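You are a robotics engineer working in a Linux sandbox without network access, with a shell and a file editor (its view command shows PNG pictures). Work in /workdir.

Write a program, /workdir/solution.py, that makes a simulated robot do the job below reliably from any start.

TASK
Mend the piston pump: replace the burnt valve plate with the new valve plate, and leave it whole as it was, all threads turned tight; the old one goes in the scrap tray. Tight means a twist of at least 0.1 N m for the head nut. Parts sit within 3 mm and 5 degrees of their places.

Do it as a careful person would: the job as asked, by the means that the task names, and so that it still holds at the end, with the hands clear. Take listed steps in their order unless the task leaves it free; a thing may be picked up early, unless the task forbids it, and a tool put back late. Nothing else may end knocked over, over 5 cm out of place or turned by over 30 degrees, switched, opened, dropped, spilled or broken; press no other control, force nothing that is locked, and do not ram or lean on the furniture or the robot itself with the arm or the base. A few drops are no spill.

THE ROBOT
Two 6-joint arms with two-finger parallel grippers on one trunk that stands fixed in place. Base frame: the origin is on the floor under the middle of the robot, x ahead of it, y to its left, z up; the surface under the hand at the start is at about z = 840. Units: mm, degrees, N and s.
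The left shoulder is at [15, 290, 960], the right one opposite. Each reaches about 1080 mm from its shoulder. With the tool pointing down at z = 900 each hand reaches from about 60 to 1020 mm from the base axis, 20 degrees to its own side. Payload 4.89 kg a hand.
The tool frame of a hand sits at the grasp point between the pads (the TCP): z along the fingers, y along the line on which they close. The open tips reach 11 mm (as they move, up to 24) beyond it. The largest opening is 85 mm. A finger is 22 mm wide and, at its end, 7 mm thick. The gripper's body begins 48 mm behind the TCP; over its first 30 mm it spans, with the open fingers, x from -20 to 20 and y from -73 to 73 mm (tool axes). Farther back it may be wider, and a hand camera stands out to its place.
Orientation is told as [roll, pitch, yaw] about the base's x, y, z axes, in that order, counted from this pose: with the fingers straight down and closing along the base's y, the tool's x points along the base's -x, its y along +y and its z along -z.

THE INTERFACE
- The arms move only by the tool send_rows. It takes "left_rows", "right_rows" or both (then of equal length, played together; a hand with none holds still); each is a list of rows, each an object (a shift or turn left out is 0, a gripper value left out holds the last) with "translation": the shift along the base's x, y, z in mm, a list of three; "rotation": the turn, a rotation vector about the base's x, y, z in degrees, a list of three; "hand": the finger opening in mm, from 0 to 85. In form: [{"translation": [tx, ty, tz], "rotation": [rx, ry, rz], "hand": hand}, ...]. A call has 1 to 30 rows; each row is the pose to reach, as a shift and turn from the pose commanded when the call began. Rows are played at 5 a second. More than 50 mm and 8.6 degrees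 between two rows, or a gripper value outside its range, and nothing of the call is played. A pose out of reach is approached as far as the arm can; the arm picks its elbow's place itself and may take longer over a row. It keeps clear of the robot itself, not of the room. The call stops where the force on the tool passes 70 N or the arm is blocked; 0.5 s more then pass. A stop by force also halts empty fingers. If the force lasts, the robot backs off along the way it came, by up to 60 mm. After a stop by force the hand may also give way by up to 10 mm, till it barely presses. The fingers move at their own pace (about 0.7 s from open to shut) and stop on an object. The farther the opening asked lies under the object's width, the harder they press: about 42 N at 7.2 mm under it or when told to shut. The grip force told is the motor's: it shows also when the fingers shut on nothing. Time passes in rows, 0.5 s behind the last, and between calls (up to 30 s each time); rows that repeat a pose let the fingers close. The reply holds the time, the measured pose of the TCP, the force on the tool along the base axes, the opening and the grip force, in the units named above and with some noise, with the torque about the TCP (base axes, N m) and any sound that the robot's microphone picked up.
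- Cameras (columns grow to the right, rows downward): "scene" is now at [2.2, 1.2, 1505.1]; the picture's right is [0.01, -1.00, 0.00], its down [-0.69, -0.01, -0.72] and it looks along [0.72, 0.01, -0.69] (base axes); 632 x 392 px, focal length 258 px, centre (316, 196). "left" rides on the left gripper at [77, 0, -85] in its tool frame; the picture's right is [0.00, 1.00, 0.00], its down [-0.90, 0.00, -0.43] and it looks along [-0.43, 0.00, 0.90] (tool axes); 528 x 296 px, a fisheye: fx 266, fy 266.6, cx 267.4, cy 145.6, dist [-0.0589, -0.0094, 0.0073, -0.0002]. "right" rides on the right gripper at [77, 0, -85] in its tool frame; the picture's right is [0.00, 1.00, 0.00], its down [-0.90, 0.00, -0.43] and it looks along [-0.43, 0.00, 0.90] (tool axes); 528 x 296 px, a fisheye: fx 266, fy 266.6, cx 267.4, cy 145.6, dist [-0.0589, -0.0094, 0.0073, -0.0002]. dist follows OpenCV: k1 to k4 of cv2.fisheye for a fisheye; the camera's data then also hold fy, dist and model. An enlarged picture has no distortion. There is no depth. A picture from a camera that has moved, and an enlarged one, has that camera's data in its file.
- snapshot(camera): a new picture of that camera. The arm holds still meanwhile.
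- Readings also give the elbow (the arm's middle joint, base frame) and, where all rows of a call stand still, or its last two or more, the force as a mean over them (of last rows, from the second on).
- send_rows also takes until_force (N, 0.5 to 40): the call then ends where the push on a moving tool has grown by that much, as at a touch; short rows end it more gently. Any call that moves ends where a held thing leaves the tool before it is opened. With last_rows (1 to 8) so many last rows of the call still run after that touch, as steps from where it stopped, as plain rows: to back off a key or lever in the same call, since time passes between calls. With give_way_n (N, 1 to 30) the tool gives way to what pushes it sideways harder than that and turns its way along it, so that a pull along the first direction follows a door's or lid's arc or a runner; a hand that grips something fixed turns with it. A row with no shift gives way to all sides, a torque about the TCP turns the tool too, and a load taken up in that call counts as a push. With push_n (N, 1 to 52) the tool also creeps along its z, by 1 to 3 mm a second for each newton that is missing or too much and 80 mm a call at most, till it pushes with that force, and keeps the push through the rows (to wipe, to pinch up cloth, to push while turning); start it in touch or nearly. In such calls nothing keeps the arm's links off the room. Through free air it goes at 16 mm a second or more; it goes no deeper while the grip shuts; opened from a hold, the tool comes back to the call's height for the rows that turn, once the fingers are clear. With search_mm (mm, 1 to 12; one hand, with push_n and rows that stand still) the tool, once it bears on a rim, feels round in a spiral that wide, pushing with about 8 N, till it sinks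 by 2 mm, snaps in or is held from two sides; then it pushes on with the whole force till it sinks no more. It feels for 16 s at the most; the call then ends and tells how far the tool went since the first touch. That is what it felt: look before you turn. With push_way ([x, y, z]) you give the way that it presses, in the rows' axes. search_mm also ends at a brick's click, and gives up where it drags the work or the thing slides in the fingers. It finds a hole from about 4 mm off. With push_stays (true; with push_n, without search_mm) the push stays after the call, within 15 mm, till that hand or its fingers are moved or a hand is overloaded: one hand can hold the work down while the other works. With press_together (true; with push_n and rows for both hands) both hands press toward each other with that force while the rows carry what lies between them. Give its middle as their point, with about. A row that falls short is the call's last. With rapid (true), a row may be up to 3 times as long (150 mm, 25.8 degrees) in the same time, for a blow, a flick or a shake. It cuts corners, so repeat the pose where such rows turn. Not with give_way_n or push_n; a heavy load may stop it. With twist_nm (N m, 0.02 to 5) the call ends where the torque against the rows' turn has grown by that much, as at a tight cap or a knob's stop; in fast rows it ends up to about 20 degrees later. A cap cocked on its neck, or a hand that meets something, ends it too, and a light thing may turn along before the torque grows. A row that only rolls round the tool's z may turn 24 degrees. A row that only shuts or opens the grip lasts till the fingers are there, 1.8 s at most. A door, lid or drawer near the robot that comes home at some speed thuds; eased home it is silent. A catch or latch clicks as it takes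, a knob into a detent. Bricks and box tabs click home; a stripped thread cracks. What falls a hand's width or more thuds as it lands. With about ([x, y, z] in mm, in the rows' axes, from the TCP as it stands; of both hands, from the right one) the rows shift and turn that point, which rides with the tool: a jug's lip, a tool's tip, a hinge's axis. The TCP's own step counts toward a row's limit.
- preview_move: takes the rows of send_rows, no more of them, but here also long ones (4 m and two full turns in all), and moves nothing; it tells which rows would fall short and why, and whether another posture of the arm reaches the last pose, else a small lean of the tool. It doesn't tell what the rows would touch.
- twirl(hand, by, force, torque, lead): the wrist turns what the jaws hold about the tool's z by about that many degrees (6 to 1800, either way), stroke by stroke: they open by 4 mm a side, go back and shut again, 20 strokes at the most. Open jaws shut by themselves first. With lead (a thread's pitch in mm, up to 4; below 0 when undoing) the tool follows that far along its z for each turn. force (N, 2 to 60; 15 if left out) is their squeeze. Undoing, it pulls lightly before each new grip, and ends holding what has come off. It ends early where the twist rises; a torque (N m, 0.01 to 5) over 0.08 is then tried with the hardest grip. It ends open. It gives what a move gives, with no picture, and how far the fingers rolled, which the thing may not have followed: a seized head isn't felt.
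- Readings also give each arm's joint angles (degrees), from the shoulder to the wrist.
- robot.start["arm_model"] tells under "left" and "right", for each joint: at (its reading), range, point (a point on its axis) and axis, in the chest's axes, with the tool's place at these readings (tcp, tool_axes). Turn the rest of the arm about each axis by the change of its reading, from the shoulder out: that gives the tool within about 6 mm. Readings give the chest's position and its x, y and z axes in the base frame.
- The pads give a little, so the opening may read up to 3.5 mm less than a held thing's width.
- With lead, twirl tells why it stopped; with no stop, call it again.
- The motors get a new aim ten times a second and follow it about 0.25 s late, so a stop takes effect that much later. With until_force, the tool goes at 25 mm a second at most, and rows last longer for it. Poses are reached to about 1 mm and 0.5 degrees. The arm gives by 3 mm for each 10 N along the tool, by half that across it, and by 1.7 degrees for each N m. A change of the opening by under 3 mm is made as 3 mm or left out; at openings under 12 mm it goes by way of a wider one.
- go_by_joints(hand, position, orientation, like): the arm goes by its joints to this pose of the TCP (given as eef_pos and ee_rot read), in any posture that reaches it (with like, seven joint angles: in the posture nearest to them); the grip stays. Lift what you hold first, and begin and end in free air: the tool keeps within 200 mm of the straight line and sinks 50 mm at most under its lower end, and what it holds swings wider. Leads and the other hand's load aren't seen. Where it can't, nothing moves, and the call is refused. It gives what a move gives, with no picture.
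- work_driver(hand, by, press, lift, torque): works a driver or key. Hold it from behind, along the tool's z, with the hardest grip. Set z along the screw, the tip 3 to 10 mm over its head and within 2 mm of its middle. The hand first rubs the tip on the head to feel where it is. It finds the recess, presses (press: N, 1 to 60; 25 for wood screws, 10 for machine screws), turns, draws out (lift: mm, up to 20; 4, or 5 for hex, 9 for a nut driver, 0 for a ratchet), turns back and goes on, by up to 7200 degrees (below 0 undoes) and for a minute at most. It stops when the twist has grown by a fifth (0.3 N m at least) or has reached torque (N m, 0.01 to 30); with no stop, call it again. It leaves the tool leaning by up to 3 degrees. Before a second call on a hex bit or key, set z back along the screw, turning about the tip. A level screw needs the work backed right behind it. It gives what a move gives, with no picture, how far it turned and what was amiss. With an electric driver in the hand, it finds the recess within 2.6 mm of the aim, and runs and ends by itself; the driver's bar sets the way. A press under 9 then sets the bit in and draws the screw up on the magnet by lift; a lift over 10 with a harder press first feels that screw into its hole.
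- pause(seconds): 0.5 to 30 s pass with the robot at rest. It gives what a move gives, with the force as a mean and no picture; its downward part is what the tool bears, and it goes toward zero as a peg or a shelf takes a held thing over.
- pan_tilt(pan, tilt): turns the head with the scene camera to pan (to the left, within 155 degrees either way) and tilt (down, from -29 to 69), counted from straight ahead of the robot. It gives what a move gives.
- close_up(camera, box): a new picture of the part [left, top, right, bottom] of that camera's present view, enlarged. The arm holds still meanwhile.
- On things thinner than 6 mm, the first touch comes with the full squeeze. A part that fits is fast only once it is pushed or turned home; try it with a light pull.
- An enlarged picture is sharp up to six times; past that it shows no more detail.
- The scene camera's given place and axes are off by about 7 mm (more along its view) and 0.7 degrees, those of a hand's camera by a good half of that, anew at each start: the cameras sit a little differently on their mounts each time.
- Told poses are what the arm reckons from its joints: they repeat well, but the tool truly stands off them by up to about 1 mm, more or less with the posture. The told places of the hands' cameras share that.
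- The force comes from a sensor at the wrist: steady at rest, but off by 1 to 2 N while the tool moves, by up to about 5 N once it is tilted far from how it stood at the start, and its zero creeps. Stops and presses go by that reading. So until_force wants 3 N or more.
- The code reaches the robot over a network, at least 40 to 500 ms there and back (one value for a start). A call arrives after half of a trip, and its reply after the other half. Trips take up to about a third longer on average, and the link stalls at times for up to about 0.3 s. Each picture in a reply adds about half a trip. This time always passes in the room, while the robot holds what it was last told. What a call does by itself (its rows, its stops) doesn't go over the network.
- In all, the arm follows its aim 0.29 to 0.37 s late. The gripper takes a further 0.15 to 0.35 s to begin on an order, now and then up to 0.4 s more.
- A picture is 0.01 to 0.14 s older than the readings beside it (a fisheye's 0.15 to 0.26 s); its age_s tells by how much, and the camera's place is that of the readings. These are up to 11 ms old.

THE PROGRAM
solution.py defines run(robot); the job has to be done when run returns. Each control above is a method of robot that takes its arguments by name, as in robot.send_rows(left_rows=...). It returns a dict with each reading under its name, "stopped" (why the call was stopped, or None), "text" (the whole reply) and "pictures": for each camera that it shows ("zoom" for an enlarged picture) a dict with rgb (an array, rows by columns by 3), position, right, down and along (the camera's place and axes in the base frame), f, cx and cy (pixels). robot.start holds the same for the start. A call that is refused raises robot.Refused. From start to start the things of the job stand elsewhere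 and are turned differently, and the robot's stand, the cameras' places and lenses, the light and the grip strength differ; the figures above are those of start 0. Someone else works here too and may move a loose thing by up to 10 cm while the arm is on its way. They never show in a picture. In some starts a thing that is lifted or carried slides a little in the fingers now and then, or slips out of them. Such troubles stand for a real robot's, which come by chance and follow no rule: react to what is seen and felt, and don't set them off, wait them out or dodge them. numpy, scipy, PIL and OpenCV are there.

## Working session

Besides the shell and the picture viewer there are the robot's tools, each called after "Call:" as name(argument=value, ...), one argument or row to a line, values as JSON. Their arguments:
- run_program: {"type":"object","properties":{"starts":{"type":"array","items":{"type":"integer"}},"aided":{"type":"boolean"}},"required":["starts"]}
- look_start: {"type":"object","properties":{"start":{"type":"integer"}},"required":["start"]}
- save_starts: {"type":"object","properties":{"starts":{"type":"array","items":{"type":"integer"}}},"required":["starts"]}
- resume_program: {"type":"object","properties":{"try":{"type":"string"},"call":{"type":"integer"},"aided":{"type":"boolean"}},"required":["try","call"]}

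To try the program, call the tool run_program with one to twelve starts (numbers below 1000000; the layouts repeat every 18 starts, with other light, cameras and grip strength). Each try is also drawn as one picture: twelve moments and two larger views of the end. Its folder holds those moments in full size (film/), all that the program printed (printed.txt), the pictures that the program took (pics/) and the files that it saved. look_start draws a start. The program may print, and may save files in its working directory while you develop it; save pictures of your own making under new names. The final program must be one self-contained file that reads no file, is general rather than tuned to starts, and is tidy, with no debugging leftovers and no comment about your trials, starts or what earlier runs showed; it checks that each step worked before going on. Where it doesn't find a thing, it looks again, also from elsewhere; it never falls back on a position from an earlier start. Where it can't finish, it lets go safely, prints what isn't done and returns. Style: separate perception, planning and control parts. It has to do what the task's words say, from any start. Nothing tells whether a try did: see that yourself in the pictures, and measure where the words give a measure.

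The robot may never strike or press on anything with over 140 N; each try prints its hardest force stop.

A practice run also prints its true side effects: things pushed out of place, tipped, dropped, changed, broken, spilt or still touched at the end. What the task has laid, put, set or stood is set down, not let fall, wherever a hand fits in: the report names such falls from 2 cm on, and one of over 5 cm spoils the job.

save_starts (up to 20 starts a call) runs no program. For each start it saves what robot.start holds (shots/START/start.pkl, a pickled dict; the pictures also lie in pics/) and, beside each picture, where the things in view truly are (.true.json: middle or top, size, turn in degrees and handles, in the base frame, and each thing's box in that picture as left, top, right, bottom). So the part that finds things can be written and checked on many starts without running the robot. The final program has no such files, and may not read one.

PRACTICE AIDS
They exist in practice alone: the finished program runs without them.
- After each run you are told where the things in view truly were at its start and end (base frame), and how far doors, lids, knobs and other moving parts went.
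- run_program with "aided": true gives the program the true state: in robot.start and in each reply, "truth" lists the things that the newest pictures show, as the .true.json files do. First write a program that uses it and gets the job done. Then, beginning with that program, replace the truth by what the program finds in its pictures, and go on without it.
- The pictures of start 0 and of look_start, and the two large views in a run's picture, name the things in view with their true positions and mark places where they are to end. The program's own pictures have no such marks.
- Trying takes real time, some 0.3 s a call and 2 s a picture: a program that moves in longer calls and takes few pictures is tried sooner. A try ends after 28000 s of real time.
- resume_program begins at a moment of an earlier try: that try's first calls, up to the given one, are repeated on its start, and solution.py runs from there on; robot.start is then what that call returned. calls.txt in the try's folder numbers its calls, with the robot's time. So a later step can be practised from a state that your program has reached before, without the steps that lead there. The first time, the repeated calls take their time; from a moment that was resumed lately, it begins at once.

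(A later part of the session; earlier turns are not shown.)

```bash
cd /workdir && cat src/c_planning.py && cat src/d_control.py
```

```text
# ======================================================================================
# Planning: reach, clearance, grasps and places to lay things
# ======================================================================================

UPPER_ARM, FOREARM, WRIST_SIDE, WRIST_BACK, WRIST_UP = 425.0, 392.0, 134.0, 100.0, 242.0

# The open hand with its camera as balls (x, y, z, radius) in the tool frame.
HAND_BALLS = np.array([(0, side * 42, -22, 22) for side in (-1, 1)]
                      + [(0, side * 48, -60, 26) for side in (-1, 1)]
                      + [(0, 0, -z, 44) for z in range(90, 250, 30)]
                      + [(77, 0, -88, 31), (48, 0, -100, 30)], float)


def hand_balls(where):
    return np.c_[where[:3] + HAND_BALLS[:, :3] @ tool_axes(where).T, HAND_BALLS[:, 3]]


class Reach:
    """The geometry of one arm, elbow up."""

    def __init__(self, side, start):
        self.inward = 1.0 if side == "right" else -1.0
        self.shoulder = np.add(start["chest position"], start["arm_model"][side]["point"][0])

    def azimuth(self, xy):
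        away = np.asarray(xy)[:2] - self.shoulder[:2]
        return bearing(away) - self.inward * np.degrees(np.arcsin(min(1, WRIST_SIDE / np.hypot(*away))))

    def yaw_like(self, xy, yaw, step=360.0):
        """Of the yaws a whole number of steps apart, the one nearest to the arm's azimuth."""
        return self.azimuth(xy) + wrap(yaw - self.azimuth(xy), step)

    def wrist(self, where):
        """The three wrist joints, from the hand inward."""
        along = tool_axes(where)[:, 2]
        outer = where[:3] - WRIST_UP * along
        left = np.r_[heading(self.azimuth(outer) + 90), 0]
        forward = np.cross(along, left)
        middle = outer - WRIST_BACK * forward / np.linalg.norm(forward)
        return outer, middle, middle - self.inward * WRIST_SIDE * left

    def reaches(self, where):
        stretch = np.linalg.norm(self.wrist(where)[2] - self.shoulder)
        return 250 < stretch < UPPER_ARM + FOREARM - 6 and abs(where[3] - self.azimuth(where)) <= YAW_RANGE

    def drawn_in(self, where):
        """The pose, drawn toward the shoulder until the arm reaches it; as it is if that takes too much."""
        poses = (shifted(where, -back * heading(self.azimuth(where))) for back in range(0, 130, 15))
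        return next(filter(self.reaches, poses), where)

    def balls(self, where):
        """Hand, wrist and forearm as balls."""
        outer, middle, inner = self.wrist(where)
        span = np.linalg.norm(inner - self.shoulder)
        out = (inner - self.shoulder) / span
        up = np.array([0, 0, 1]) - out[2] * out
        along = (span ** 2 + UPPER_ARM ** 2 - FOREARM ** 2) / (2 * span)
        rise = np.sqrt(max(0, UPPER_ARM ** 2 - along ** 2))
        elbow = self.shoulder + along * out + rise * up / np.linalg.norm(up)
        links = np.vstack([np.linspace(outer, middle, 4), np.linspace(middle, inner, 5),
                           np.linspace(inner, elbow, 12)])
        return np.vstack([hand_balls(where), np.c_[links, np.full(len(links), 45)]])


@dataclass
class Site:
    """The pump's axis and angle, and the height of the bench."""
    xy: np.ndarray
    angle: float
    bench: float

    def studs(self):
        return [self.xy + STUD_CIRCLE * heading(self.angle + a) for a in STUD_ANGLES]

    def travel_height(self, hold=TIP):
        """Height of the TCP at which fingers or load pass over the pump."""
        return self.bench + PUMP_TOP + 12 + hold

    def pump_clearance(self, balls):
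        aside = np.maximum(distance(balls, self.xy) - PUMP_RADIUS, 0)
        above = np.maximum(balls[:, 2] - self.bench - PUMP_TOP, 0)
        return (np.hypot(aside, above) - balls[:, 3]).min()

    def leaflet_clearance(self, balls):
        """Clearance from the wedge right of the pump in which its leaning leaflet may stand."""
        along, across = turned(balls[:, :2] - self.xy, -self.angle).T
        height = balls[:, 2] - self.bench
        gaps = [np.abs(along - 20) - 190, height - 213, 0.82 * (across + 114) + 0.57 * height]
        return (np.max(gaps, 0) - balls[:, 3]).min()


@dataclass
class Approach:
    """The way to a part on the bench: from travel height to a view of it, then to the grip."""
    top: np.ndarray
    hover: np.ndarray
    grip: np.ndarray
    pump: float             # smallest clearances on the way
    leaflet: float
    merit: float = 0.0


def grip_pose(part, yaw, tilt):
    """The hand on a part, leaning by tilt about the line on which the fingers close."""
    lean = tilt * heading(yaw - 90)
    tip = pose(part.xy, part.foot + part.kind.hold - TIP + 9 * abs(np.sin(np.radians(tilt))), yaw, lean)
    tip[:3] -= TIP * tool_axes(tip)[:, 2]
    return tip


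def way_to(reach, site, part, grip):
    """The way down to a grip on a part, drawn in at the top as far as the reach needs; None if blocked."""
    kind = part.kind
    hover = shifted(grip, z=kind.height + TIP - kind.hold + 38)
    top = reach.drawn_in(at_height(grip, site.travel_height(grip[2] - part.foot)))
    if not (reach.reaches(top) and reach.reaches(hover)):
        return None
    slope = np.linspace(hover, top, 5)
    balls = np.vstack([reach.balls(where) for where in (grip, *slope)])
    pump = site.pump_clearance(balls)
    if distance(top, grip) > 0:
        load = part.xy + slope[:, :2] - grip[:2]
        pump = min(pump, distance(load, site.xy).min() - PUMP_RADIUS - kind.radius)
    return Approach(top, hover, grip, pump, site.leaflet_clearance(balls)) if pump > 3 else None


def plan_approach(reach, site, part, leaning=False):
    """The clearest and most upright way to a part on the bench, or None if there is none.

    A leaning hand reaches farther, and may take a plate by any two flats of its post.
    """
    kind, ways = part.kind, []
    azimuth = reach.azimuth(part.xy)
    for turn in np.arange(0, 360, 60 if leaning else kind.grip_step):
        yaw = reach.yaw_like(part.xy, part.angle + kind.grip_yaw + turn)
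        on_pump = wrap(site.angle + kind.grip_yaw + turn - reach.azimuth(site.xy))
        if not leaning and abs(on_pump) > YAW_RANGE:
            continue
        for tilt in np.arange(-40, 41, 2.5) if leaning and abs(yaw - azimuth) < 155 else [0.0]:
            way = way_to(reach, site, part, grip_pose(part, yaw, tilt))
            if way:
                way.merit = min(way.pump, 30) + 0.5 * min(way.leaflet, 10) - 0.3 * abs(tilt) - 0.02 * abs(yaw - azimuth)
                ways.append(way)
    return max(ways, key=lambda way: way.merit, default=None)


class Layout:
    """Where on the bench there is room to lay parts, going by a scene picture."""

    def __init__(self, view, pump_seen, site, tray):
        self.chart, mat, bare = bare_bench(view, pump_seen)
        self.chart.xy += site.xy - pump_seen
        low = in_square(self.chart.xy, site.xy, site.angle, BASE_SIDE + 40)
        low |= in_square(self.chart.xy, *tray, TRAY_SIDE + 50)
        self.site, self.eye = site, view.origin
        self.room, self.headroom = self.chart.room(bare), self.chart.room(bare | low)
        self.on_mat, self.off_mat = self.chart.room(mat | low), self.chart.room(~mat)

    def level(self, xy):
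        """Height of the surface at a place."""
        on_mat, off_mat = (self.chart.sample(layer, np.array([xy]))[0] for layer in (self.on_mat, self.off_mat))
        return self.site.bench + MAT * (on_mat > 0 and off_mat < 60)

    def clearance(self, xy, z):
        """Free radius round points at the height z: bare bench lies under them or is seen behind them."""
        scale = (self.eye[2] - self.site.bench) / (self.eye[2] - z)
        behind = self.eye[:2] + scale * (xy - self.eye[:2])
        return np.maximum(self.chart.sample(self.headroom, xy), self.chart.sample(self.headroom, behind) / scale / 1.4)

    def spot(self, kind, reach, hand, picker, taken):
        """A free place for a part, or None. A wide margin round it is preferred to a narrow one.

        It is put there by the arm `reach`, whose pose is `hand` with the part at the origin, and
        must be taken up again by the arm `picker`. `taken` lists (place, radius) to keep out of.
        """
        xy, site = self.chart.xy, self.site
        away, stretch = distance(xy, site.xy), distance(xy, picker.shoulder)
        margins = [self.room - kind.room + 10, self.headroom - 65, away - 135, 900 - stretch,
                   np.maximum(self.on_mat, self.off_mat - 10) - kind.radius - 5]
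        margins += [distance(xy, place) - kind.room - radius + 10 for place, radius in taken]
        margins += [self.clearance(xy + ball[:2], site.bench + ball[2]) - ball[3]
                    for ball in hand_balls(hand) if ball[2] - ball[3] < 220]
        margin = np.min(margins, 0)
        cost = away + 20 * np.maximum(25 - margin, 0) + 3 * np.maximum(stretch - 800, 0)
        cost += 400 * ((self.on_mat > 0) != (kind is BAFFLE))     # brass shows best on the mat, steel on wood
        for place in xy[margin > 5][np.argsort(cost[margin > 5])]:
            there = Part("", kind, place.copy(), site.bench, 0.0)
            farther = Part("", kind, place + 10 * heading(picker.azimuth(place)), site.bench, 0.0)
            ways = [way_to(reach, site, there, shifted(hand, place, site.bench)),
                    way_to(picker, site, farther, grip_pose(farther, picker.azimuth(place), 0))]
            load = np.linspace(*([*end, site.travel_height(0), 25] for end in (site.xy, place)), 12)
            if all(way and way.pump > 25 for way in ways) and site.leaflet_clearance(load) > 0:
                return there.xy
        return None


# ======================================================================================
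# Control: moving one arm and using its camera
# ======================================================================================

def line(start, end, step=40.0, turn=8.0):
    """Rows (pose, opening) from one pose to another."""
    change = end - start
    count = np.ceil(max(1, np.linalg.norm(change[:3]) / step, np.linalg.norm(change[3:]) / turn))
    return [(where, None) for where in np.linspace(start, end, int(count) + 1)[1:]]


def roll(start, end, turn=23.5):
    """Rows of a quick turn about the upright tool."""
    return line(start, end, turn=turn)


class Arm:
    """One arm. `aim` is the pose last commanded, `at` the one last measured."""

    def __init__(self, robot, side):
        self.robot, self.side = robot, side
        self.reach = Reach(side, robot.start)
        self._read(robot.start)
        self.aim = self.at.copy()
        self.fix = NO_FIX
        self._first_picture, self._first_pose = robot.start["pictures"][side], self.at

    def _read(self, reply):
        def reading(name):
            return np.asarray(reply[f"{self.side}_{name}"], float)

        self.push, self.twist, self.width = reading("ft_force")[2], reading("torque")[2], reading("width")
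        turn = Rotation.from_euler("xyz", reading("ee_rot"), degrees=True)
        up = turn.apply([0, 0, 1])
        lean = np.degrees(np.arccos(min(1, up[2]))) * heading(bearing(up) + 90)
        yaw = bearing((Rotation.from_rotvec([*lean, 0], degrees=True).inv() * turn).apply([1, 0, 0]))
        joints = reading("joint angles")
        wound = self.reach.inward * (joints[0] - joints[6])
        self.at = np.r_[reading("eef_pos"), wound + wrap(yaw - wound), lean]

    def _send(self, rows, guards):
        axes, sent = tool_axes(self.aim), []
        for where, opening in rows:
            turn = Rotation.from_matrix(tool_axes(where) @ axes.T).as_rotvec(degrees=True)
            sent.append({"translation": (where[:3] - self.aim[:3]).tolist(), "rotation": turn.tolist()})
            if opening is not None:
                sent[-1]["hand"] = float(opening)
        reply = self.robot.send_rows(**{f"{self.side}_rows": sent}, **guards)
        self._read(reply)
        stop = reply["stopped"]
        if not stop:
            self.aim = rows[-1][0].copy()
        elif "until_force" in guards and "row's line" in stop:
            corners = [self.aim] + [where for where, _ in rows]
            way = np.vstack([np.linspace(a, b, 50) for a, b in zip(corners, corners[1:])])
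            self.aim = way[np.linalg.norm(way - self.at, axis=1).argmin()]
        else:
            self.aim = self.at.copy()
            if not ("twist_nm" in guards and "torque grew" in stop):
                raise (Slipped if "left the tool" in stop else Trouble)(stop)
        return bool(stop)

    def play(self, rows, **guards):
        """Play any number of rows. True if one of the guards ended them early."""
        return any(self._send(rows[i:i + 30], guards) for i in range(0, len(rows), 30))

    def glide(self, rows):
        """Play rows that end in free air, and see that the hand got there."""
        self.play(rows)
        error = self.at - self.aim
        if np.linalg.norm(error) > 5:
            self.aim = self.at.copy()
            raise Trouble("the hand fell short of its pose")
        self.aim = self.aim + 0.3 * error

    def move(self, *poses, opening=None, step=40.0):
        """Go through poses in free air without cutting corners; the fingers move on the last leg."""
        rows, last = [], self.aim
        for where in poses:
            if where is not poses[-1] and np.linalg.norm(where - last) < 1:
                continue
            upright_turn = abs(where[3] - last[3]) > 8 and np.abs(np.delete(where - last, 3)).max() < 1e-6
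            leg = roll(last, where) if upright_turn and np.hypot(*last[4:]) < 0.3 else line(last, where, step)
            if where is poses[-1]:
                leg[0] = (leg[0][0], opening)
            rows += [(last, None)] * (2 if rows else 0) + leg
            last = where
        self.glide(rows)

    def travel(self, target, height, opening=None):
        """Go up to the height, turn, cross over and come down to the target."""
        up = self.reach.drawn_in(at_height(self.aim, max(height, min(self.aim[2], target[2]))))
        spun = up.copy()
        if np.hypot(*up[4:]) < 0.3:
            spun[3] = np.clip(target[3], *(self.reach.azimuth(up) + np.array([-YAW_RANGE, YAW_RANGE])))
        over = at_height(target, max(height, target[2]))
        legs = [up, spun] if self.aim[2] < height + 20 else [at_height(spun, self.aim[2])]
        self.move(*legs, *([over] if over[2] > target[2] + 1 else []), target, opening=opening)

    def feel(self, *poses, force, step=5.0, opening=None):
        """Go slowly through poses. True if something resisted with that force on the way."""
        rows = [row for a, b in zip((self.aim, *poses), poses) for row in line(a, b, step)]
        return self.play([(rows[0][0], opening), *rows[1:]], until_force=force)

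    def fingers(self, opening):
        self.play([(self.aim, opening)])

    def holds(self, kind):
        return -1.5 < self.width - kind.width < 3

    def snapshot(self):
        return View(self.robot.snapshot(camera=self.side)["pictures"][self.side], self.fix)

    def close_up(self, xy, z, radius):
        """An enlarged view of a circle on the level z, or None if it lies outside the picture."""
        first, turn = self._first_picture, tool_axes(self.at) @ tool_axes(self._first_pose).T
        now = dict(first, **{key: turn @ first[key] for key in ("right", "down", "along")},
                   position=self.at[:3] + turn @ (first["position"] - self._first_pose[:3]))
        ring = xy + radius * heading(np.arange(0, 360, 30))
        pixels = View(now, self.fix).project(np.c_[ring, np.full(len(ring), z)])
        size = np.array(np.shape(first["rgb"])[1::-1])
        middle = (pixels.min(0) + pixels.max(0)) / 2
        if (middle < 0).any() or (middle > size).any():
            return None
        side = int(np.clip(np.ptp(pixels, axis=0).max(), 80, size.min()))
        corner = np.clip(middle - side / 2, 0, size - side).astype(int)
        reply = self.robot.close_up(camera=self.side, box=[*corner.tolist(), *(corner + side).tolist()])
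        return View(reply["pictures"]["zoom"], self.fix)
```

```bash
cd /workdir && cat src/e_job.py && cat dev/log.py dev/full.py dev/test4.py dev/ed.py dev/cam.py
```

```text
# ======================================================================================
# The job
# ======================================================================================

TRIES = 4
TURN_HOLD = 37.0        # TCP over a seated nut's foot: any lower, the turning fingers meet the head's block
TURN_OPENING = 19.0
SHIFTS = (0, 1.5, -1.5, 3, -3, 4.5, -4.5)       # where a part may have slid to, along the fingers
STROKE = 300.0          # a whole number of flats
FREE_TURNS = 5.85       # a nut runs freely for this many turns before it seats
TIGHT = 0.185           # twist to tighten to ...
TIGHT_ENOUGH = 0.13     # ... and the least that will do where the fingers cannot pass on that much


class Job:
    def __init__(self, robot):
        self.robot = robot
        self.arms = [Arm(robot, side) for side in ("left", "right")]
        self.arm = None         # works on the pump
        self.active = None      # is out over the bench
        self.site = self.layout = self.tray = None
        self.held = None
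        self.nuts = [Part("head nut", NUT) for _ in STUD_ANGLES]
        self.head, self.baffle = Part("head", HEAD), Part("oil baffle", BAFFLE)
        self.burnt, self.new = Part("burnt valve plate", PLATE), Part("new valve plate", PLATE)
        self.parts = [*self.nuts, self.head, self.baffle, self.burnt, self.new]

    # ---- getting about ---------------------------------------------------------------

    def rest(self, arm):
        """Draw an arm up and back to its own side."""
        xy = arm.reach.shoulder[:2] + [300, -60 * arm.reach.inward]
        if self.active is arm:
            self.back_out(arm)
            arm.travel(pose(xy, 1290, arm.reach.azimuth(xy)), self.site.travel_height() + 40)
            self.active = None
        else:
            arm.move(pose(xy, 1290, arm.aim[3]))

    def use(self, arm):
        if self.active not in (None, arm):
            self.rest(self.active)
        self.active = arm
        return arm

    def back_out(self, arm, hold=TIP):
        """Rise to travel height, drawing in as far as the arm's reach makes needful."""
        if arm.aim[2] < self.site.travel_height(hold) - 1:
            arm.move(arm.reach.drawn_in(at_height(arm.aim, self.site.travel_height(hold))))

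    def go(self, target, opening=None):
        """Take the active hand, with what it holds, over everything to a pose."""
        hold = self.held.kind.hold if self.held else TIP
        self.active.travel(target, self.site.travel_height(hold), opening)

    def view_pose(self, xy, z, yaw, beyond=25.0):
        """A pose from which the active hand's camera looks down on a place."""
        reach = self.active.reach
        poses = [pose(xy + ahead * heading(yaw), z, reach.yaw_like(xy, yaw)) for ahead in np.arange(beyond, -90, -15)]
        return next(filter(reach.reaches, poses), None)

    # ---- finding things --------------------------------------------------------------

    def survey(self):
        """Find pump and tray with the head camera, and choose the arm that works on the pump."""
        for arm in self.arms:
            self.rest(arm)
        for pan in (None, 0, 35, -35, 70, -70):
            if pan is not None:
                self.robot.pan_tilt(pan=pan, tilt=45)
            view = View(self.robot.snapshot(camera="scene")["pictures"]["scene"])
            seen = find_pump(view)
            tray = None if seen is None else find_tray(view, seen, 350)
            if tray is not None:
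                break
        else:
            raise Trouble("pump and scrap tray not found")
        # The leaflet stands right of the pump, so the left arm is better where both reach.
        self.arm = min(self.arms, key=lambda arm: distance(arm.reach.shoulder, seen) + 20 * arm.reach.inward)
        self.site = Site(seen, 0.0, BENCH)
        self.measure_pump()
        self.tray = tray[0] + self.site.xy - seen, tray[1]
        self.layout = Layout(view, seen, self.site, self.tray)
        for part, home in zip(self.parts, self.site.studs() + [self.site.xy] * 4):
            part.home = home
            self.note_mounted(part)

    def note_mounted(self, part):
        part.xy, part.foot, part.angle = part.home, self.site.bench + part.kind.seat, self.site.angle
        part.on_pump = True

    def find_new_plate(self):
        self.new.on_pump, self.new.foot = False, self.site.bench + MAT
        self.search(self.new, self.site.xy, 400)

    def head_view(self, yaw, within, aside=0.0):
        """A picture of the head on the pump and the head's place in it, or None."""
        site, arm = self.site, self.active
        foot = site.bench + HEAD_SEAT
        where = self.view_pose(site.xy + aside * heading(yaw + 90), foot + 108 + within / 2, yaw)
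        if where is None:
            return None
        self.go(where, OPEN)
        view = arm.close_up(site.xy, foot + 34, HEAD.radius + within)
        place = view and measure_disc(view, HEAD, site.xy, foot, within, slack=2.5)
        return None if place is None else (view.picture, place)

    def measure_pump(self):
        """Calibrate the camera on the head, which gives the pump's place; then feel its height."""
        site, arm = self.site, self.use(self.arm)
        azimuth = arm.reach.azimuth(site.xy)
        first = next(filter(None, (self.head_view(azimuth + turn, 55) for turn in (0, -60, 60, -120))), None)
        if first is None:
            raise Trouble("the pump's head not found")
        site.xy = first[1][:2]
        views = []
        for turns in ((-135, -45, -45, 45, 135, 135), (90, 90, 0, -90), (-160, -20, 20, 160)):
            views += filter(None, (self.head_view(azimuth + turn, 18, 40 * (-1) ** index)
                                   for index, turn in enumerate(turns)))
            if len(views) >= 5:
                arm.fix, place, error = calibrate(*zip(*views), site.bench + HEAD_SEAT)
                if error < 1.2:
                    break
        else:
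            raise Trouble("the pump's head could not be measured")
        site.xy, site.angle = place[:2], place[2]
        site.bench = self.feel_head() - NUT_SEAT
        arm.fix, place, _ = calibrate(*zip(*views), site.bench + HEAD_SEAT)
        site.xy, site.angle = place[:2], place[2]

    def feel_head(self):
        """Height of the head's top face, felt with the shut fingers between two nuts."""
        site, arm = self.site, self.arm
        yaw = arm.reach.yaw_like(site.xy, site.angle, 180)
        face = pose(site.xy - 36 * heading(yaw), site.bench + NUT_SEAT + TIP, yaw)
        self.go(at_height(face, site.travel_height()), 4)
        arm.move(shifted(face, z=30))
        if not (arm.feel(shifted(face, z=7), force=4) or arm.feel(shifted(face, z=-14), force=4, step=2)):
            raise Trouble("the head is not where it was seen")
        return arm.at[2] - TIP

    def ready_camera(self, arm):
        """Calibrate the second arm's camera on the head before it is first used."""
        site = self.site
        for turn in (0, -30, 30) if arm.fix is NO_FIX else ():
            found = self.head_view(arm.reach.azimuth(site.xy) + turn, 18)
            if found:
                known = np.r_[site.xy, site.angle]
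                fix, _, error = calibrate([found[0]], [found[1]], site.bench + HEAD_SEAT, known)
                if error < 0.6:
                    arm.fix = fix
                    return

    def measure(self, part, near, within):
        """Look closely for a part near a place, and note where it is. True if it is there."""
        kind = part.kind
        view = self.active.close_up(near, part.foot + kind.height / 2, kind.radius + within + 8)
        if view is None:
            return False
        if kind is NUT:
            places = (measure_nut(view, xy, part.foot) for xy in find_nuts(view, near, part.foot, within))
            place = next((found for found in places if found is not None), None)
        else:
            place = measure_disc(view, kind, near, part.foot, within, part.angle)
        if place is not None:
            part.xy, part.angle = place[:2], place[2]
        return place is not None

    def search(self, part, near, within):
        """Look for a part on the bench from above, from one side after the other."""
        arm, site = self.active, self.site
        others = [other.xy for other in self.parts if other is not part and not other.on_pump]
        for turn in (0, 60, -60, 120, -120, 165):
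            where = self.view_pose(near, site.travel_height() + 10, arm.reach.azimuth(near) + turn, beyond=70)
            if where is None:
                continue
            self.go(where, OPEN)
            view = arm.snapshot()
            if part.kind is NUT:
                spots = find_nuts(view, near, part.foot, within)
            else:
                spots = find_discs(view, part.kind, near, part.foot, within, count=4)
            for xy in spots[:6]:
                if all(distance(xy, other) > 12 for other in others) and self.measure(part, xy, 12):
                    return
        raise Trouble(f"the {part.name} not found")

    def look_at_tray(self):
        """Note where the tray is now. It is viewed off to one side, where a held plate does not hide it."""
        arm, site = self.active, self.site
        for side in site.angle + np.array([0, 0, 90, 180, 45, 135]):
            xy = self.tray[0] + 230 * heading(side)
            where = pose(xy, site.travel_height(PLATE.hold), arm.reach.yaw_like(xy, side + 90, 180))
            if arm.reach.reaches(where) and site.leaflet_clearance(hand_balls(where)) > 20:
                self.go(where)
                found = find_tray(arm.snapshot(), self.tray[0], 130)
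                if found is not None:
                    self.tray = found[:2]
                    if found[2]:
                        return
        raise Trouble("the scrap tray not found")

    # ---- taking and laying down ------------------------------------------------------

    def clasp(self, part):
        """Shut the fingers on a part. True if its width is right; if not, they open again."""
        arm = self.active
        arm.fingers(0)
        if arm.holds(part.kind):
            self.held = part
        else:
            arm.fingers(part.kind.opening)
        return self.held is part

    def release(self, opening):
        """Open the fingers and draw them up off the part."""
        arm, kind = self.active, self.held.kind
        self.held = None
        arm.glide([(arm.aim, opening)] + line(arm.aim, shifted(arm.aim, z=kind.height + TIP - kind.hold + 12), 15))

    def best_approach(self, part, leaning):
        """The arm and the way with which to take a part from the bench."""
        options = []
        for arm in self.arms if leaning else [self.arm]:
            way = plan_approach(arm.reach, self.site, part, leaning)
            if way:
                options.append((way.merit + 4 * (arm is self.active), arm, way))
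        return max(options, key=lambda option: option[0], default=(0, None, None))[1:]

    def pick(self, part, leaning=False):
        """Take a part from the bench, after a close look at it, and lift it clear."""
        for _ in range(2 * TRIES):
            arm, way = self.best_approach(part, leaning)
            if way is None and part.kind is PLATE and not leaning:
                self.bring_near(part)
                continue
            if way is None:
                raise Trouble(f"the {part.name} is out of reach")
            self.ready_camera(self.use(arm))
            self.go(way.top, OPEN)
            arm.move(way.hover)
            before = np.r_[part.xy, part.angle]
            if not self.measure(part, part.xy, 14):
                arm.move(way.top)
                self.search(part, part.xy, 150)
                continue
            turn = wrap(part.angle - before[2], 60 if leaning else part.kind.grip_step)
            shift = part.xy - before[:2]
            if np.hypot(*shift) < 12 and (abs(turn) < 10 or part.kind is NUT):
                way.grip = grip_pose(part, way.grip[3] + turn, way.grip[4:] @ heading(way.grip[3] - 90))
                if self.reach_down(part, way.grip, 12 * leaning) and self.clasp(part):
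                    arm.move(shifted(way.grip, z=25), step=10)
                    arm.move(at_height(way.grip, way.hover[2]), pose(way.top, way.top[2], way.grip[3], way.grip[4:]))
                    return
                arm.move(at_height(way.grip, way.hover[2]))
            arm.move(way.top)
        raise Trouble(f"the {part.name} could not be picked up")

    def reach_down(self, part, grip, wider=0.0):
        """Lower the open fingers round a part. True if nothing was in their way."""
        arm, kind = self.active, part.kind
        above = shifted(grip, z=kind.height + TIP - kind.hold + 10)
        return not arm.feel(above, grip, force=6, opening=kind.opening + wider) or arm.at[2] < grip[2] + 3.5

    def lay(self, part, hand, xy, level):
        """Set the held part down at a place. True if it met a surface at about that level."""
        arm, down = self.active, shifted(hand, xy, level)
        way = way_to(arm.reach, self.site, Part("", part.kind, xy, level, 0.0), down)
        if way is None:
            return False
        self.go(way.top)
        arm.move(way.hover, shifted(down, z=36))
        borne = arm.feel(shifted(down, z=-12), force=4) and arm.at[2] < down[2] + 12
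        if borne:
            part.xy, part.foot = xy, level
            self.release(part.kind.opening + 6)
        arm.move(way.hover, way.top)
        return borne

    def upright_hand(self, kind):
        """The pose of the active hand, upright and unwound, on a part that stands at the origin."""
        return pose((0, 0), kind.hold, self.active.reach.azimuth(self.site.xy))

    def reserve(self, part, hand, avoid=()):
        """Choose a free place on the bench for a part, unless it has one."""
        others = [other for other in self.parts if other is not part]
        taken = [(self.tray[0], TRAY_SIDE / 2), *((xy, 40) for xy in avoid)]
        taken += [(other.spot if other.on_pump else other.xy, other.kind.room)
                  for other in others if other.spot is not None or not other.on_pump]
        if part.spot is None or any(distance(part.spot, xy) < part.kind.room + radius - 10 for xy, radius in taken):
            part.spot = self.layout.spot(part.kind, self.active.reach, hand, self.arm.reach, taken)
        if part.spot is None:
            raise Trouble(f"no room for the {part.name}")

    def park(self, part):
        """Lay the held part on a free piece of the bench."""
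        yaw, lean = self.active.aim[3], self.active.aim[4:]
        hand = self.upright_hand(part.kind)
        if np.hypot(*lean) > 1:
            hand = grip_pose(Part("", part.kind, np.zeros(2), 0.0, 0.0), yaw, lean @ heading(yaw - 90))
        part.angle += hand[3] - yaw
        blocked = []
        for _ in range(TRIES):
            self.reserve(part, hand, blocked)
< truncated lines 305-344 >
...te.bench + STUD_TOP + part.kind.hold + 3), force=25):
            raise Trouble(f"the {part.name} does not come off")
        part.on_pump = False

    def fit(self, part):
        """Put the held head, baffle or plate in its place on the pump, feeling for it along the fingers."""
        arm, site, kind = self.arm, self.site, part.kind
        seat = self.seat_pose(part)
        half_turns = round((arm.aim[3] + site.angle - part.angle - seat[3]) / 180)
        seat[3] = arm.reach.yaw_like(site.xy, seat[3] + 180 * half_turns)
        entry = at_height(seat, site.bench + (PIN_TOP if kind is BAFFLE else STUD_TOP) + kind.hold)
        self.go(shifted(entry, z=18))
        for shift in SHIFTS:
            aside = shift * heading(seat[3])
            if shift:
                arm.move(at_height(arm.aim, max(entry[2], arm.aim[2]) + 5), step=5)
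            touched = (arm.feel(shifted(entry, aside, arm.aim[2] - entry[2]), shifted(entry, aside, -6), force=7, step=3)
                       or arm.feel(shifted(seat, aside, -8), force=8))
            if touched and arm.at[2] < seat[2] + 6:
                self.note_mounted(part)
                self.release(kind.opening)
                return
        raise Trouble(f"the {part.name} does not go on")

    # ---- threads ---------------------------------------------------------------------

    def turn_pose(self, nut, turn):
        """The hand on a nut on its stud, rolled by `turn` from the middle of its range."""
        return pose(nut.xy, self.site.bench + NUT_SEAT + TURN_HOLD, self.arm.reach.azimuth(nut.xy) + turn)

    def check_nut(self):
        if not self.arm.holds(NUT):
            raise Trouble("the fingers have lost the nut")

    def undo(self, nut):
        """Unscrew a nut and lift it off its stud. A light pull after each stroke tells when it is free."""
        arm = self.use(self.arm)
        start = self.turn_pose(nut, 155 - STROKE)
        end = shifted(start, z=PITCH * STROKE / 360, yaw=STROKE)
        pulled = shifted(end, z=3.5)
        first = shifted(start, yaw=wrap(nut.angle - start[3] - 15, 60) + 15)
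        self.go(shifted(first, z=24), TURN_OPENING)
        unloaded = arm.push
        if arm.feel(first, force=6) or not self.clasp(nut):
            raise Trouble("a head nut could not be gripped")
        rows = roll(arm.aim, end)
        for _ in range(14):
            arm.play(rows + [(pulled, None)])
            self.check_nut()
            nut.angle = end[3]
            if arm.push > unloaded - 3 and not arm.feel(shifted(pulled, z=7), force=5, step=3):
                nut.on_pump = False
                return
            rows = [(end, None), (end, TURN_OPENING), *roll(end, start), (start, 0), *roll(start, end)]
        raise Trouble("a head nut does not come off")

    def start_thread(self, nut):
        """Press the held nut lightly on its stud and turn it until a pull no longer lifts it."""
        arm, site = self.arm, self.site
        entry = pose(nut.home, site.bench + STUD_TOP + NUT.hold, arm.reach.azimuth(nut.home) + STROKE / 2)
        self.go(shifted(entry, z=14))
        unloaded = arm.push
        for shift in SHIFTS[:5]:
            aside = shift * heading(entry[3])
            if not arm.feel(shifted(entry, aside, arm.aim[2] - entry[2]), shifted(entry, aside, -8), force=4, step=3):
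                raise Trouble("the nut misses its stud")
            pressed = shifted(arm.aim, z=-1.2)
            end = shifted(pressed, z=-PITCH * STROKE / 360, yaw=-STROKE)
            arm.play([(pressed, None), *roll(pressed, end), (shifted(end, z=4.5), None)])
            if arm.push < unloaded - 3:
                self.note_mounted(nut)
                nut.angle = end[3]
                arm.play([(shifted(end, z=1), None)])
                return
            arm.move(shifted(arm.aim, z=5), shifted(arm.aim, z=5, yaw=STROKE))
        raise Trouble("the nut does not take on its thread")

    def run_down(self, nut):
        """Turn a started nut down, stroke by stroke, until it is tight."""
        arm, turned_by = self.arm, STROKE
        top = shifted(self.turn_pose(nut, STROKE / 2), z=0.5)
        end = shifted(top, z=-PITCH * STROKE / 360, yaw=-STROKE)
        for _ in range(14):
            start = shifted(top, yaw=wrap(arm.aim[3] - top[3] + 20, 60) - 20)
            arm.play([(arm.aim, TURN_OPENING), *roll(arm.aim, start), (start, None)])
            slack = arm.twist
            arm.fingers(0)
            self.check_nut()
            pace = 23.5 if turned_by + STROKE < 360 * FREE_TURNS else 6
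            met = arm.play(roll(start, end, pace), twist_nm=0.06)
            turned_by += start[3] - arm.aim[3]
            nut.angle = arm.aim[3]
            if met and self.tighten(slack, end[3] - 12) and turned_by > 360 * (FREE_TURNS - 1):
                return
        raise Trouble("a head nut does not get tight")

    def tighten(self, slack, limit):
        """Turn on in small steps until the twist is reached or the fingers yield. True if the nut is tight."""
        arm, twists = self.arm, [0.0, 0.0]
        while len(twists) < 16 and arm.aim[3] > limit and arm.width < NUT.width + 1:
            arm.play([(shifted(arm.aim, yaw=-2.5), None)] * 3)
            twists.append(arm.twist - slack)
            if min(twists[-2:]) > TIGHT_ENOUGH and twists[-1] > TIGHT:
                break
            if len(twists) > 6 and twists[-1] < 0.05:
                return False
        return sorted(twists)[-2] > TIGHT_ENOUGH

    def screw_on(self, nut):
        self.start_thread(nut)
        self.run_down(nut)
        self.release(TURN_OPENING)

    # ---- the whole -------------------------------------------------------------------

    def take(self, part):
        if not part.on_pump:
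            self.pick(part)
        elif part.kind is NUT:
            self.undo(part)
        else:
            self.lift_off(part)

    def let_go(self):
        """Leave a held part on the pump if it sits there, or else lay it on the bench."""
        part = self.held
        if part and part.on_pump:
            self.release(TURN_OPENING if part.kind is NUT else part.kind.opening)
        elif part:
            self.park(part)

    def find_again(self, part):
        """Look where a part that has slipped out of the fingers has come to lie."""
        arm = self.active
        self.held, below = None, arm.at[:2]
        self.back_out(arm)
        if not part.on_pump:
            part.xy, part.foot = below, self.layout.level(below)
            self.search(part, below, 250)

    def carry(self, part, take, put):
        """Take a part and put it somewhere, starting over after a slip or a step that failed."""
        for tries_left in range(TRIES - 1, -1, -1):
            try:
                take(part)
                put(part)
                return
            except Slipped:
                print(f"The {part.name} slipped out of the fingers.")
                self.find_again(part)
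            except Trouble as trouble:
                if not tries_left:
                    raise
                print(f"Trying again: {trouble}.")
                self.let_go()
                self.back_out(self.active)
        raise Trouble(f"the {part.name} keeps slipping")

    def inspect(self):
        """Look that the burnt plate lies in the tray and that the head sits in its place."""
        site = self.site
        self.search(self.burnt, self.tray[0], 150)
        self.look_at_tray()
        if not in_square(self.burnt.xy, *self.tray, TRAY_SIDE - PLATE.radius):
            raise Trouble("the burnt plate lies outside the tray")
        views = (self.head_view(self.arm.reach.azimuth(site.xy) + turn, 18) for turn in (0, -60, 60))
        found = next(filter(None, views), None)
        if found is None or distance(found[1], site.xy) > 3 or abs(wrap(found[1][2] - site.angle)) > 5:
            raise Trouble("the head is not in its place")

    def withdraw(self):
        """Let go of what is held and take the hand away from the bench."""
        for step in (self.let_go, lambda: self.active and self.rest(self.active)):
            try:
                step()
            except (Trouble, self.robot.Refused) as trouble:
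                print(f"While withdrawing: {trouble}.")

    def steps(self):
        """The job as a list of (what, how)."""
        def moves(verb, parts, put, take=self.take):
            return [(f"{verb} the {part.name}", partial(self.carry, part, take, put)) for part in parts]

        return [("find the pump", self.survey),
                ("find the new valve plate", self.find_new_plate),
                *moves("lay ready", [self.new], self.park, partial(self.pick, leaning=True)),
                ("find room for the parts", partial(self.make_room, [self.head, self.baffle, *self.nuts])),
                *moves("take off", [*self.nuts, self.head, self.baffle], self.park),
                *moves("scrap", [self.burnt], self.scrap),
                *moves("fit", [self.new, self.baffle, self.head], self.fit),
                *moves("screw on", self.nuts, self.screw_on),
                ("inspect the work", self.inspect)]


def run(robot):
    job = Job(robot)
    steps = job.steps()
    try:
        while steps:
            steps[0][1]()
            steps.pop(0)
        print("The pump is mended.")
    except (Trouble, robot.Refused) as trouble:
        print(f"Stopped: {trouble}. Not done: {'; '.join(what for what, _ in steps)}.")
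    job.withdraw()
# ---- dev logging ----
import time as _time
class _Log:
    def __init__(s, r): s._r = r; s.start = r.start; s.Refused = r.Refused; s.n = 0; s.truth = r.start.get('truth'); s.t0 = _time.time()
    def __getattr__(s, name):
        f = getattr(s._r, name)
        def call(**kw):
            import sys
            fr = sys._getframe(1); who = []
            while fr:
                if fr.f_code.co_name not in ('_send', 'play', '<genexpr>', 'glide', 'run', '_run', '<module>', '_run_code', '_run_module_as_main'): who.append(fr.f_code.co_name)
                fr = fr.f_back
            r = f(**kw); s.n += 1
            if r.get('truth'): s.truth = r['truth']
            w = '<'.join(who[:3])
            if name == 'send_rows':
                k = 'left' if 'left_rows' in kw else 'right'
                st = (r['stopped'] or '')
                st = 'TWIST' if 'torque grew' in st else 'TOUCH' if 'changed by as much' in st else st[:200]
                ex = {a: b for a, b in r.items() if not a.startswith(('left', 'right', 'chest', 'head', 'pictures', 'stopped')) and a not in ('t', 'text', 'truth')}
                print(s.n, r['t'], k[0], w, len(kw[k + '_rows']), r[k + '_eef_pos'], r[k + '_ee_rot'], 'F', r[k + '_ft_force'], 'Tz', r[k + '_torque'][2], 'w', r[k + '_width'], round(r[k + '_grip_force']), st, ex or '', 'real', round(_time.time() - s.t0))
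            else:
                print(s.n, name, w, kw, 'real', round(_time.time() - s.t0))
            return r
        return call
def _truth(robot, *names):
    for t in robot.truth or []:
        if any(n in t['name'] for n in names): print('      T', [v for k, v in t.items() if k not in ('box', 'size')])
def _spy(name):
    f = globals()[name]
    def g(*a, **k):
        t = _time.time(); r = f(*a, **k)
        def sh(v):
            if isinstance(v, (tuple, list)): return [sh(x) for x in v]
            return np.round(v, 2).tolist() if isinstance(v, (np.ndarray, float)) else v
        print('   ', name, [sh(x) for x in a[1:] if isinstance(x, (np.ndarray, float, int))], '->', sh(r), '%.1fs' % (_time.time() - t)); return r
    globals()[name] = g
for _n in ('find_pump', 'find_tray', 'measure_disc', 'calibrate', 'measure_nut', 'find_nuts'): _spy(_n)
_run=run
def run(robot):
    robot=_Log(robot)
    st=Job.steps
    def steps(self):
        def w(what,how):
            def f():
                print('==',what);how()
                if 'find' not in what: _truth(robot,'valve','oil','pad','nut','tray')
            return f
        return [(a,w(a,b)) for a,b in st(self)]
    Job.steps=steps
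    try: _run(robot)
    finally: Job.steps=st
def run(robot):
    robot=_Log(robot)
    job=Job(robot)
    job.survey();site=job.site;arm=job.arm;job.new.on_pump=True
    az=arm.reach.azimuth(site.xy)
    for i,nut in enumerate(job.nuts):
        job.undo(nut)
        xy=site.xy+turned([(-220,-200),(-340,-200),(-330,-300),(-170,-55)][i],site.angle)
        for k,(h,v) in enumerate([(204,0),(204,40),(100,0),(204,20),(40,40),(204,40)] if i%2 else [(204,40),(204,0),(100,20),(204,20),(204,40)]):
            end=pose(xy,840+h+33,az+30*k)
            job.go(shifted(end,(0,v*4)))
            rows=[(shifted(end,(0,v*(3-j))),85 if j==0 else None) for j in range(6)]
            job.held=None
            arm.play(rows)
            nut.foot=job.layout.level(xy)
            job.go(job.view_pose(xy,1079,az,70),85);arm.snapshot()
            T=min((t for t in robot.truth if t['name']=='head nut'),key=lambda t:distance(t['centre'],xy))
            print('DROP',i,h,v,np.round(xy),T)
            nut.xy=np.array(T['centre'][:2],float)
            arm.close_up(nut.xy,850,30)
            zs=[v for k,v in T.items() if isinstance(v,list) and len(v)==2][-1]
            if T.get('tilt',0)>10 or abs(zs[1]-zs[0]-18)>0.9:
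                for t in (0,70,-100):
                    job.go(pose(nut.xy,925,az+t));arm.close_up(nut.xy,850,30)
                break
            try: job.pick(nut)
            except Trouble as e: print(e);break
        else: job.park(nut)
def sub(f,a,b):
    f='/workdir/src/'+f if not f.startswith('dev') else '/workdir/'+f
    s=open(f).read();assert s.count(a)==1,(f,a,s.count(a));open(f,'w').write(s.replace(a,b))
def cut(f,a,b,new):
    f='/workdir/src/'+f
    s=open(f).read();i=s.index(a);j=s.index(b,i) if b else len(s);open(f,'w').write(s[:i]+new+s[j:])
import json,numpy as np,cv2
from PIL import Image
from scipy.spatial.transform import Rotation as Rot
def load(png):
    d=json.load(open(png[:-4]+'.json')); d['rgb']=np.array(Image.open(png).convert('RGB')); return d
def frame(p,corr=None):
    A=np.array([p['right'],p['down'],p['along']],float).T
    u,_,vt=np.linalg.svd(A);A=u@vt
    o=np.array(p['position'],float)
    if corr is not None:
        o=o+A@corr[:3]; A=A@Rot.from_rotvec(corr[3:6],degrees=True).as_matrix()
    return o,A
def proj(p,X,corr=None):
    o,A=frame(p,corr); c=(np.asarray(X,float)-o)@A
    k=1+(corr[6] if corr is not None and len(corr)>6 else 0)
    x,y=c[...,0]/c[...,2],c[...,1]/c[...,2]
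    if 'dist' in p:
        r=np.hypot(x,y)+1e-12;th=np.arctan(r);d=p['dist'];t2=th*th
        s=th*(1+t2*(d[0]+t2*(d[1]+t2*(d[2]+t2*d[3]))))/r;x,y=x*s,y*s
    return np.stack([p['f']*k*x+p['cx'],p.get('fy',p['f'])*k*y+p['cy']],-1)
def ortho(p,c,half,res,corr=None):
    g=np.arange(-half,half+1e-6,res)
    X=np.stack(np.broadcast_arrays(c[0]+g[None,:],c[1]-g[:,None],c[2]),-1)
    uv=proj(p,X,corr).astype(np.float32)
    return cv2.remap(p['rgb'],uv[...,0],uv[...,1],cv2.INTER_LINEAR)
```

```bash
cd /workdir && sed -n 296,352p src/e_job.py; ls runs; ls runs/021_start13; cat runs/021_start13/printed.txt | grep -v "^[0-9]" | tail -60
```

```text
        """Lay the held part on a free piece of the bench."""
        yaw, lean = self.active.aim[3], self.active.aim[4:]
        hand = self.upright_hand(part.kind)
        if np.hypot(*lean) > 1:
            hand = grip_pose(Part("", part.kind, np.zeros(2), 0.0, 0.0), yaw, lean @ heading(yaw - 90))
        part.angle += hand[3] - yaw
        blocked = []
        for _ in range(TRIES):
            self.reserve(part, hand, blocked)
            if self.lay(part, hand, part.spot, self.layout.level(part.spot)):
                return
            blocked.append(part.spot)
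        raise Trouble(f"the {part.name} could not be laid down")

    def make_room(self, parts):
        """Keep places free for parts that are to come off, so that the job is not begun in vain."""
        self.use(self.arm)
        for part in parts:
            self.reserve(part, self.upright_hand(part.kind))

    def bring_near(self, plate):
        """Fetch a plate with a leaning hand to where the working arm takes it from above."""
        self.pick(plate, leaning=True)
        self.park(plate)

    def scrap(self, plate):
        """Lay the held plate in the tray."""
        arm = self.arm
        for _ in range(TRIES):
            self.look_at_tray()
            hand = pose((0, 0), PLATE.hold, arm.aim[3])
            if self.lay(plate, hand, self.tray[0], self.site.bench + TRAY_FLOOR):
                return
        raise Trouble("the burnt plate does not go into the tray")

    # ---- on and off the pump ---------------------------------------------------------

    def seat_pose(self, part):
        site, kind = self.site, part.kind
        yaw = self.arm.reach.yaw_like(site.xy, site.angle + kind.grip_yaw, kind.grip_step)
        return pose(site.xy, site.bench + kind.seat + kind.hold, yaw)

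    def lift_off(self, part):
        """Take head, baffle or plate off the pump."""
        arm, grip = self.use(self.arm), self.seat_pose(part)
        self.go(at_height(grip, self.site.travel_height()), part.kind.opening)
        if not (self.reach_down(part, grip) and self.clasp(part)):
            raise Trouble(f"the {part.name} could not be gripped")
        if arm.feel(at_height(arm.aim, self.site.bench + STUD_TOP + part.kind.hold + 3), force=25):
            raise Trouble(f"the {part.name} does not come off")
        part.on_pump = False

    def fit(self, part):
        """Put the held head, baffle or plate in its place on the pump, feeling for it along the fingers."""
        arm, site, kind = self.arm, self.site, part.kind
        seat = self.seat_pose(part)
        half_turns = round((arm.aim[3] + site.angle - part.angle - seat[3]) / 180)
003_start0
004_start0
005_start0
006_start0
007_start0
008_start0
009_start0
010_start0
011_start0
012_start0
013_start0
014_start0
015_start0
016_start0
017_start1
017_start12
018_start12
019_start1
020_start12
021_start0
021_start13
021_start2
021_start8
022_start1
023_start1
calls.txt
film
film.png
pics
printed.txt
solution.py
    find_tray [[608.12, 148.02], 130] -> [[607.12, 151.52], 45.0, False] 0.0s
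    find_tray [[607.12, 151.52], 130] -> [[607.62, 150.52], 45.0, False] 0.0s
    find_tray [[607.62, 150.52], 130] -> [[611.87, 151.77], 45.0, True] 0.0s
      T ['valve plate', [790.0, -60.0, 855.0], -106.0, 0, [840.0, 871.0]]
      T ['oil baffle', [740.0, 75.0, 847.0], 176.0, 0, [842.0, 853.0]]
      T ['pad head', [871.0, 430.0, 870.0], -94.0, 0, [842.0, 898.0]]
      T ['head nut', [700.0, -95.0, 849.0], -64.0, 0, [840.0, 858.0]]
      T ['head nut', [836.0, 75.0, 849.0], -64.0, 0, [840.0, 858.0]]
      T ['head nut', [806.0, 35.0, 849.0], -64.0, 0, [840.0, 858.0]]
      T ['head nut', [491.0, 120.0, 849.0], -65.0, 0, [840.0, 858.0]]
      T ['burnt valve plate', [612.0, 151.0, 861.0], -135.0, 0, [846.0, 877.0]]
      T ['scrap tray', [613.0, 154.0, 856.0], -135.0, 0, [842.0, 870.0]]
== fit the new valve plate
    measure_disc [[790.37, -59.73], 839.6, 14, 74.4] -> [791.11, -59.54, 74.31] 0.0s
      T ['valve plate', [795.0, 229.0, 983.0], -135.0, 0, [968.0, 999.0]]
      T ['oil baffle', [740.0, 75.0, 847.0], 176.0, 0, [842.0, 853.0]]
      T ['pad head', [871.0, 430.0, 870.0], -94.0, 0, [842.0, 898.0]]
      T ['head nut', [700.0, -95.0, 849.0], -64.0, 0, [840.0, 858.0]]
      T ['head nut', [836.0, 75.0, 849.0], -64.0, 0, [840.0, 858.0]]
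      T ['head nut', [806.0, 35.0, 849.0], -64.0, 0, [840.0, 858.0]]
      T ['head nut', [491.0, 120.0, 849.0], -65.0, 0, [840.0, 858.0]]
      T ['burnt valve plate', [612.0, 151.0, 861.0], -135.0, 0, [846.0, 877.0]]
      T ['scrap tray', [613.0, 154.0, 856.0], -135.0, 0, [842.0, 870.0]]
== fit the oil baffle
    measure_disc [[740.37, 75.27], 841.6, 14, -4.3] -> [740.92, 74.82, -4.3] 0.0s
      T ['valve plate', [795.0, 229.0, 983.0], -135.0, 0, [968.0, 999.0]]
      T ['oil baffle', [795.0, 229.0, 992.0], -135.0, 0, [987.0, 998.0]]
      T ['pad head', [871.0, 430.0, 870.0], -94.0, 0, [842.0, 898.0]]
      T ['head nut', [700.0, -95.0, 849.0], -64.0, 0, [840.0, 858.0]]
      T ['head nut', [836.0, 75.0, 849.0], -64.0, 0, [840.0, 858.0]]
      T ['head nut', [806.0, 35.0, 849.0], -64.0, 0, [840.0, 858.0]]
      T ['head nut', [491.0, 120.0, 849.0], -65.0, 0, [840.0, 858.0]]
      T ['burnt valve plate', [612.0, 151.0, 861.0], -135.0, 0, [846.0, 877.0]]
      T ['scrap tray', [613.0, 154.0, 856.0], -135.0, 0, [842.0, 870.0]]
== fit the head
    measure_disc [[870.37, 430.27], 841.6, 14, 85.7] -> [870.24, 430.35, 85.67] 0.0s
The head slipped out of the fingers.
    measure_disc [[844.9, 348.4], 841.6, 12, 85.67] -> None 0.0s
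    measure_disc [[810.4, 190.9], 841.6, 12, 85.67] -> None 0.0s
    measure_disc [[1012.9, 186.4], 841.6, 12, 85.67] -> None 0.0s
    measure_disc [[844.9, 346.9], 841.6, 12, 85.67] -> None 0.0s
    measure_disc [[723.4, 322.9], 841.6, 12, 85.67] -> None 0.0s
    measure_disc [[871.9, 240.4], 841.6, 12, 85.67] -> None 0.0s
    measure_disc [[1017.4, 184.9], 841.6, 12, 85.67] -> None 0.0s
    measure_disc [[628.9, 159.4], 841.6, 12, 85.67] -> None 0.0s
    measure_disc [[846.4, 346.9], 841.6, 12, 85.67] -> None 0.0s
    measure_disc [[765.4, 186.4], 841.6, 12, 85.67] -> None 0.0s
    measure_disc [[696.4, 70.9], 841.6, 12, 85.67] -> None 0.0s
    measure_disc [[846.4, 348.4], 841.6, 12, 85.67] -> None 0.0s
    measure_disc [[633.4, 154.9], 841.6, 12, 85.67] -> None 0.0s
    measure_disc [[768.4, 235.9], 841.6, 12, 85.67] -> None 0.0s
    measure_disc [[742.9, 333.4], 841.6, 12, 85.67] -> None 0.0s
    measure_disc [[766.9, 186.4], 841.6, 12, 85.67] -> None 0.0s
    measure_disc [[726.4, 324.4], 841.6, 12, 85.67] -> None 0.0s
    measure_disc [[628.9, 157.9], 841.6, 12, 85.67] -> None 0.0s
    measure_disc [[700.9, 75.4], 841.6, 12, 85.67] -> None 0.0s
    measure_disc [[846.4, 349.9], 841.6, 12, 85.67] -> [845.7, 348.92, 44.55] 0.0s
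Trying again: the head is out of reach.
Trying again: the head is out of reach.
Stopped: the head is out of reach. Not done: fit the head; screw on the head nut; screw on the head nut; screw on the head nut; screw on the head nut; inspect the work.
```

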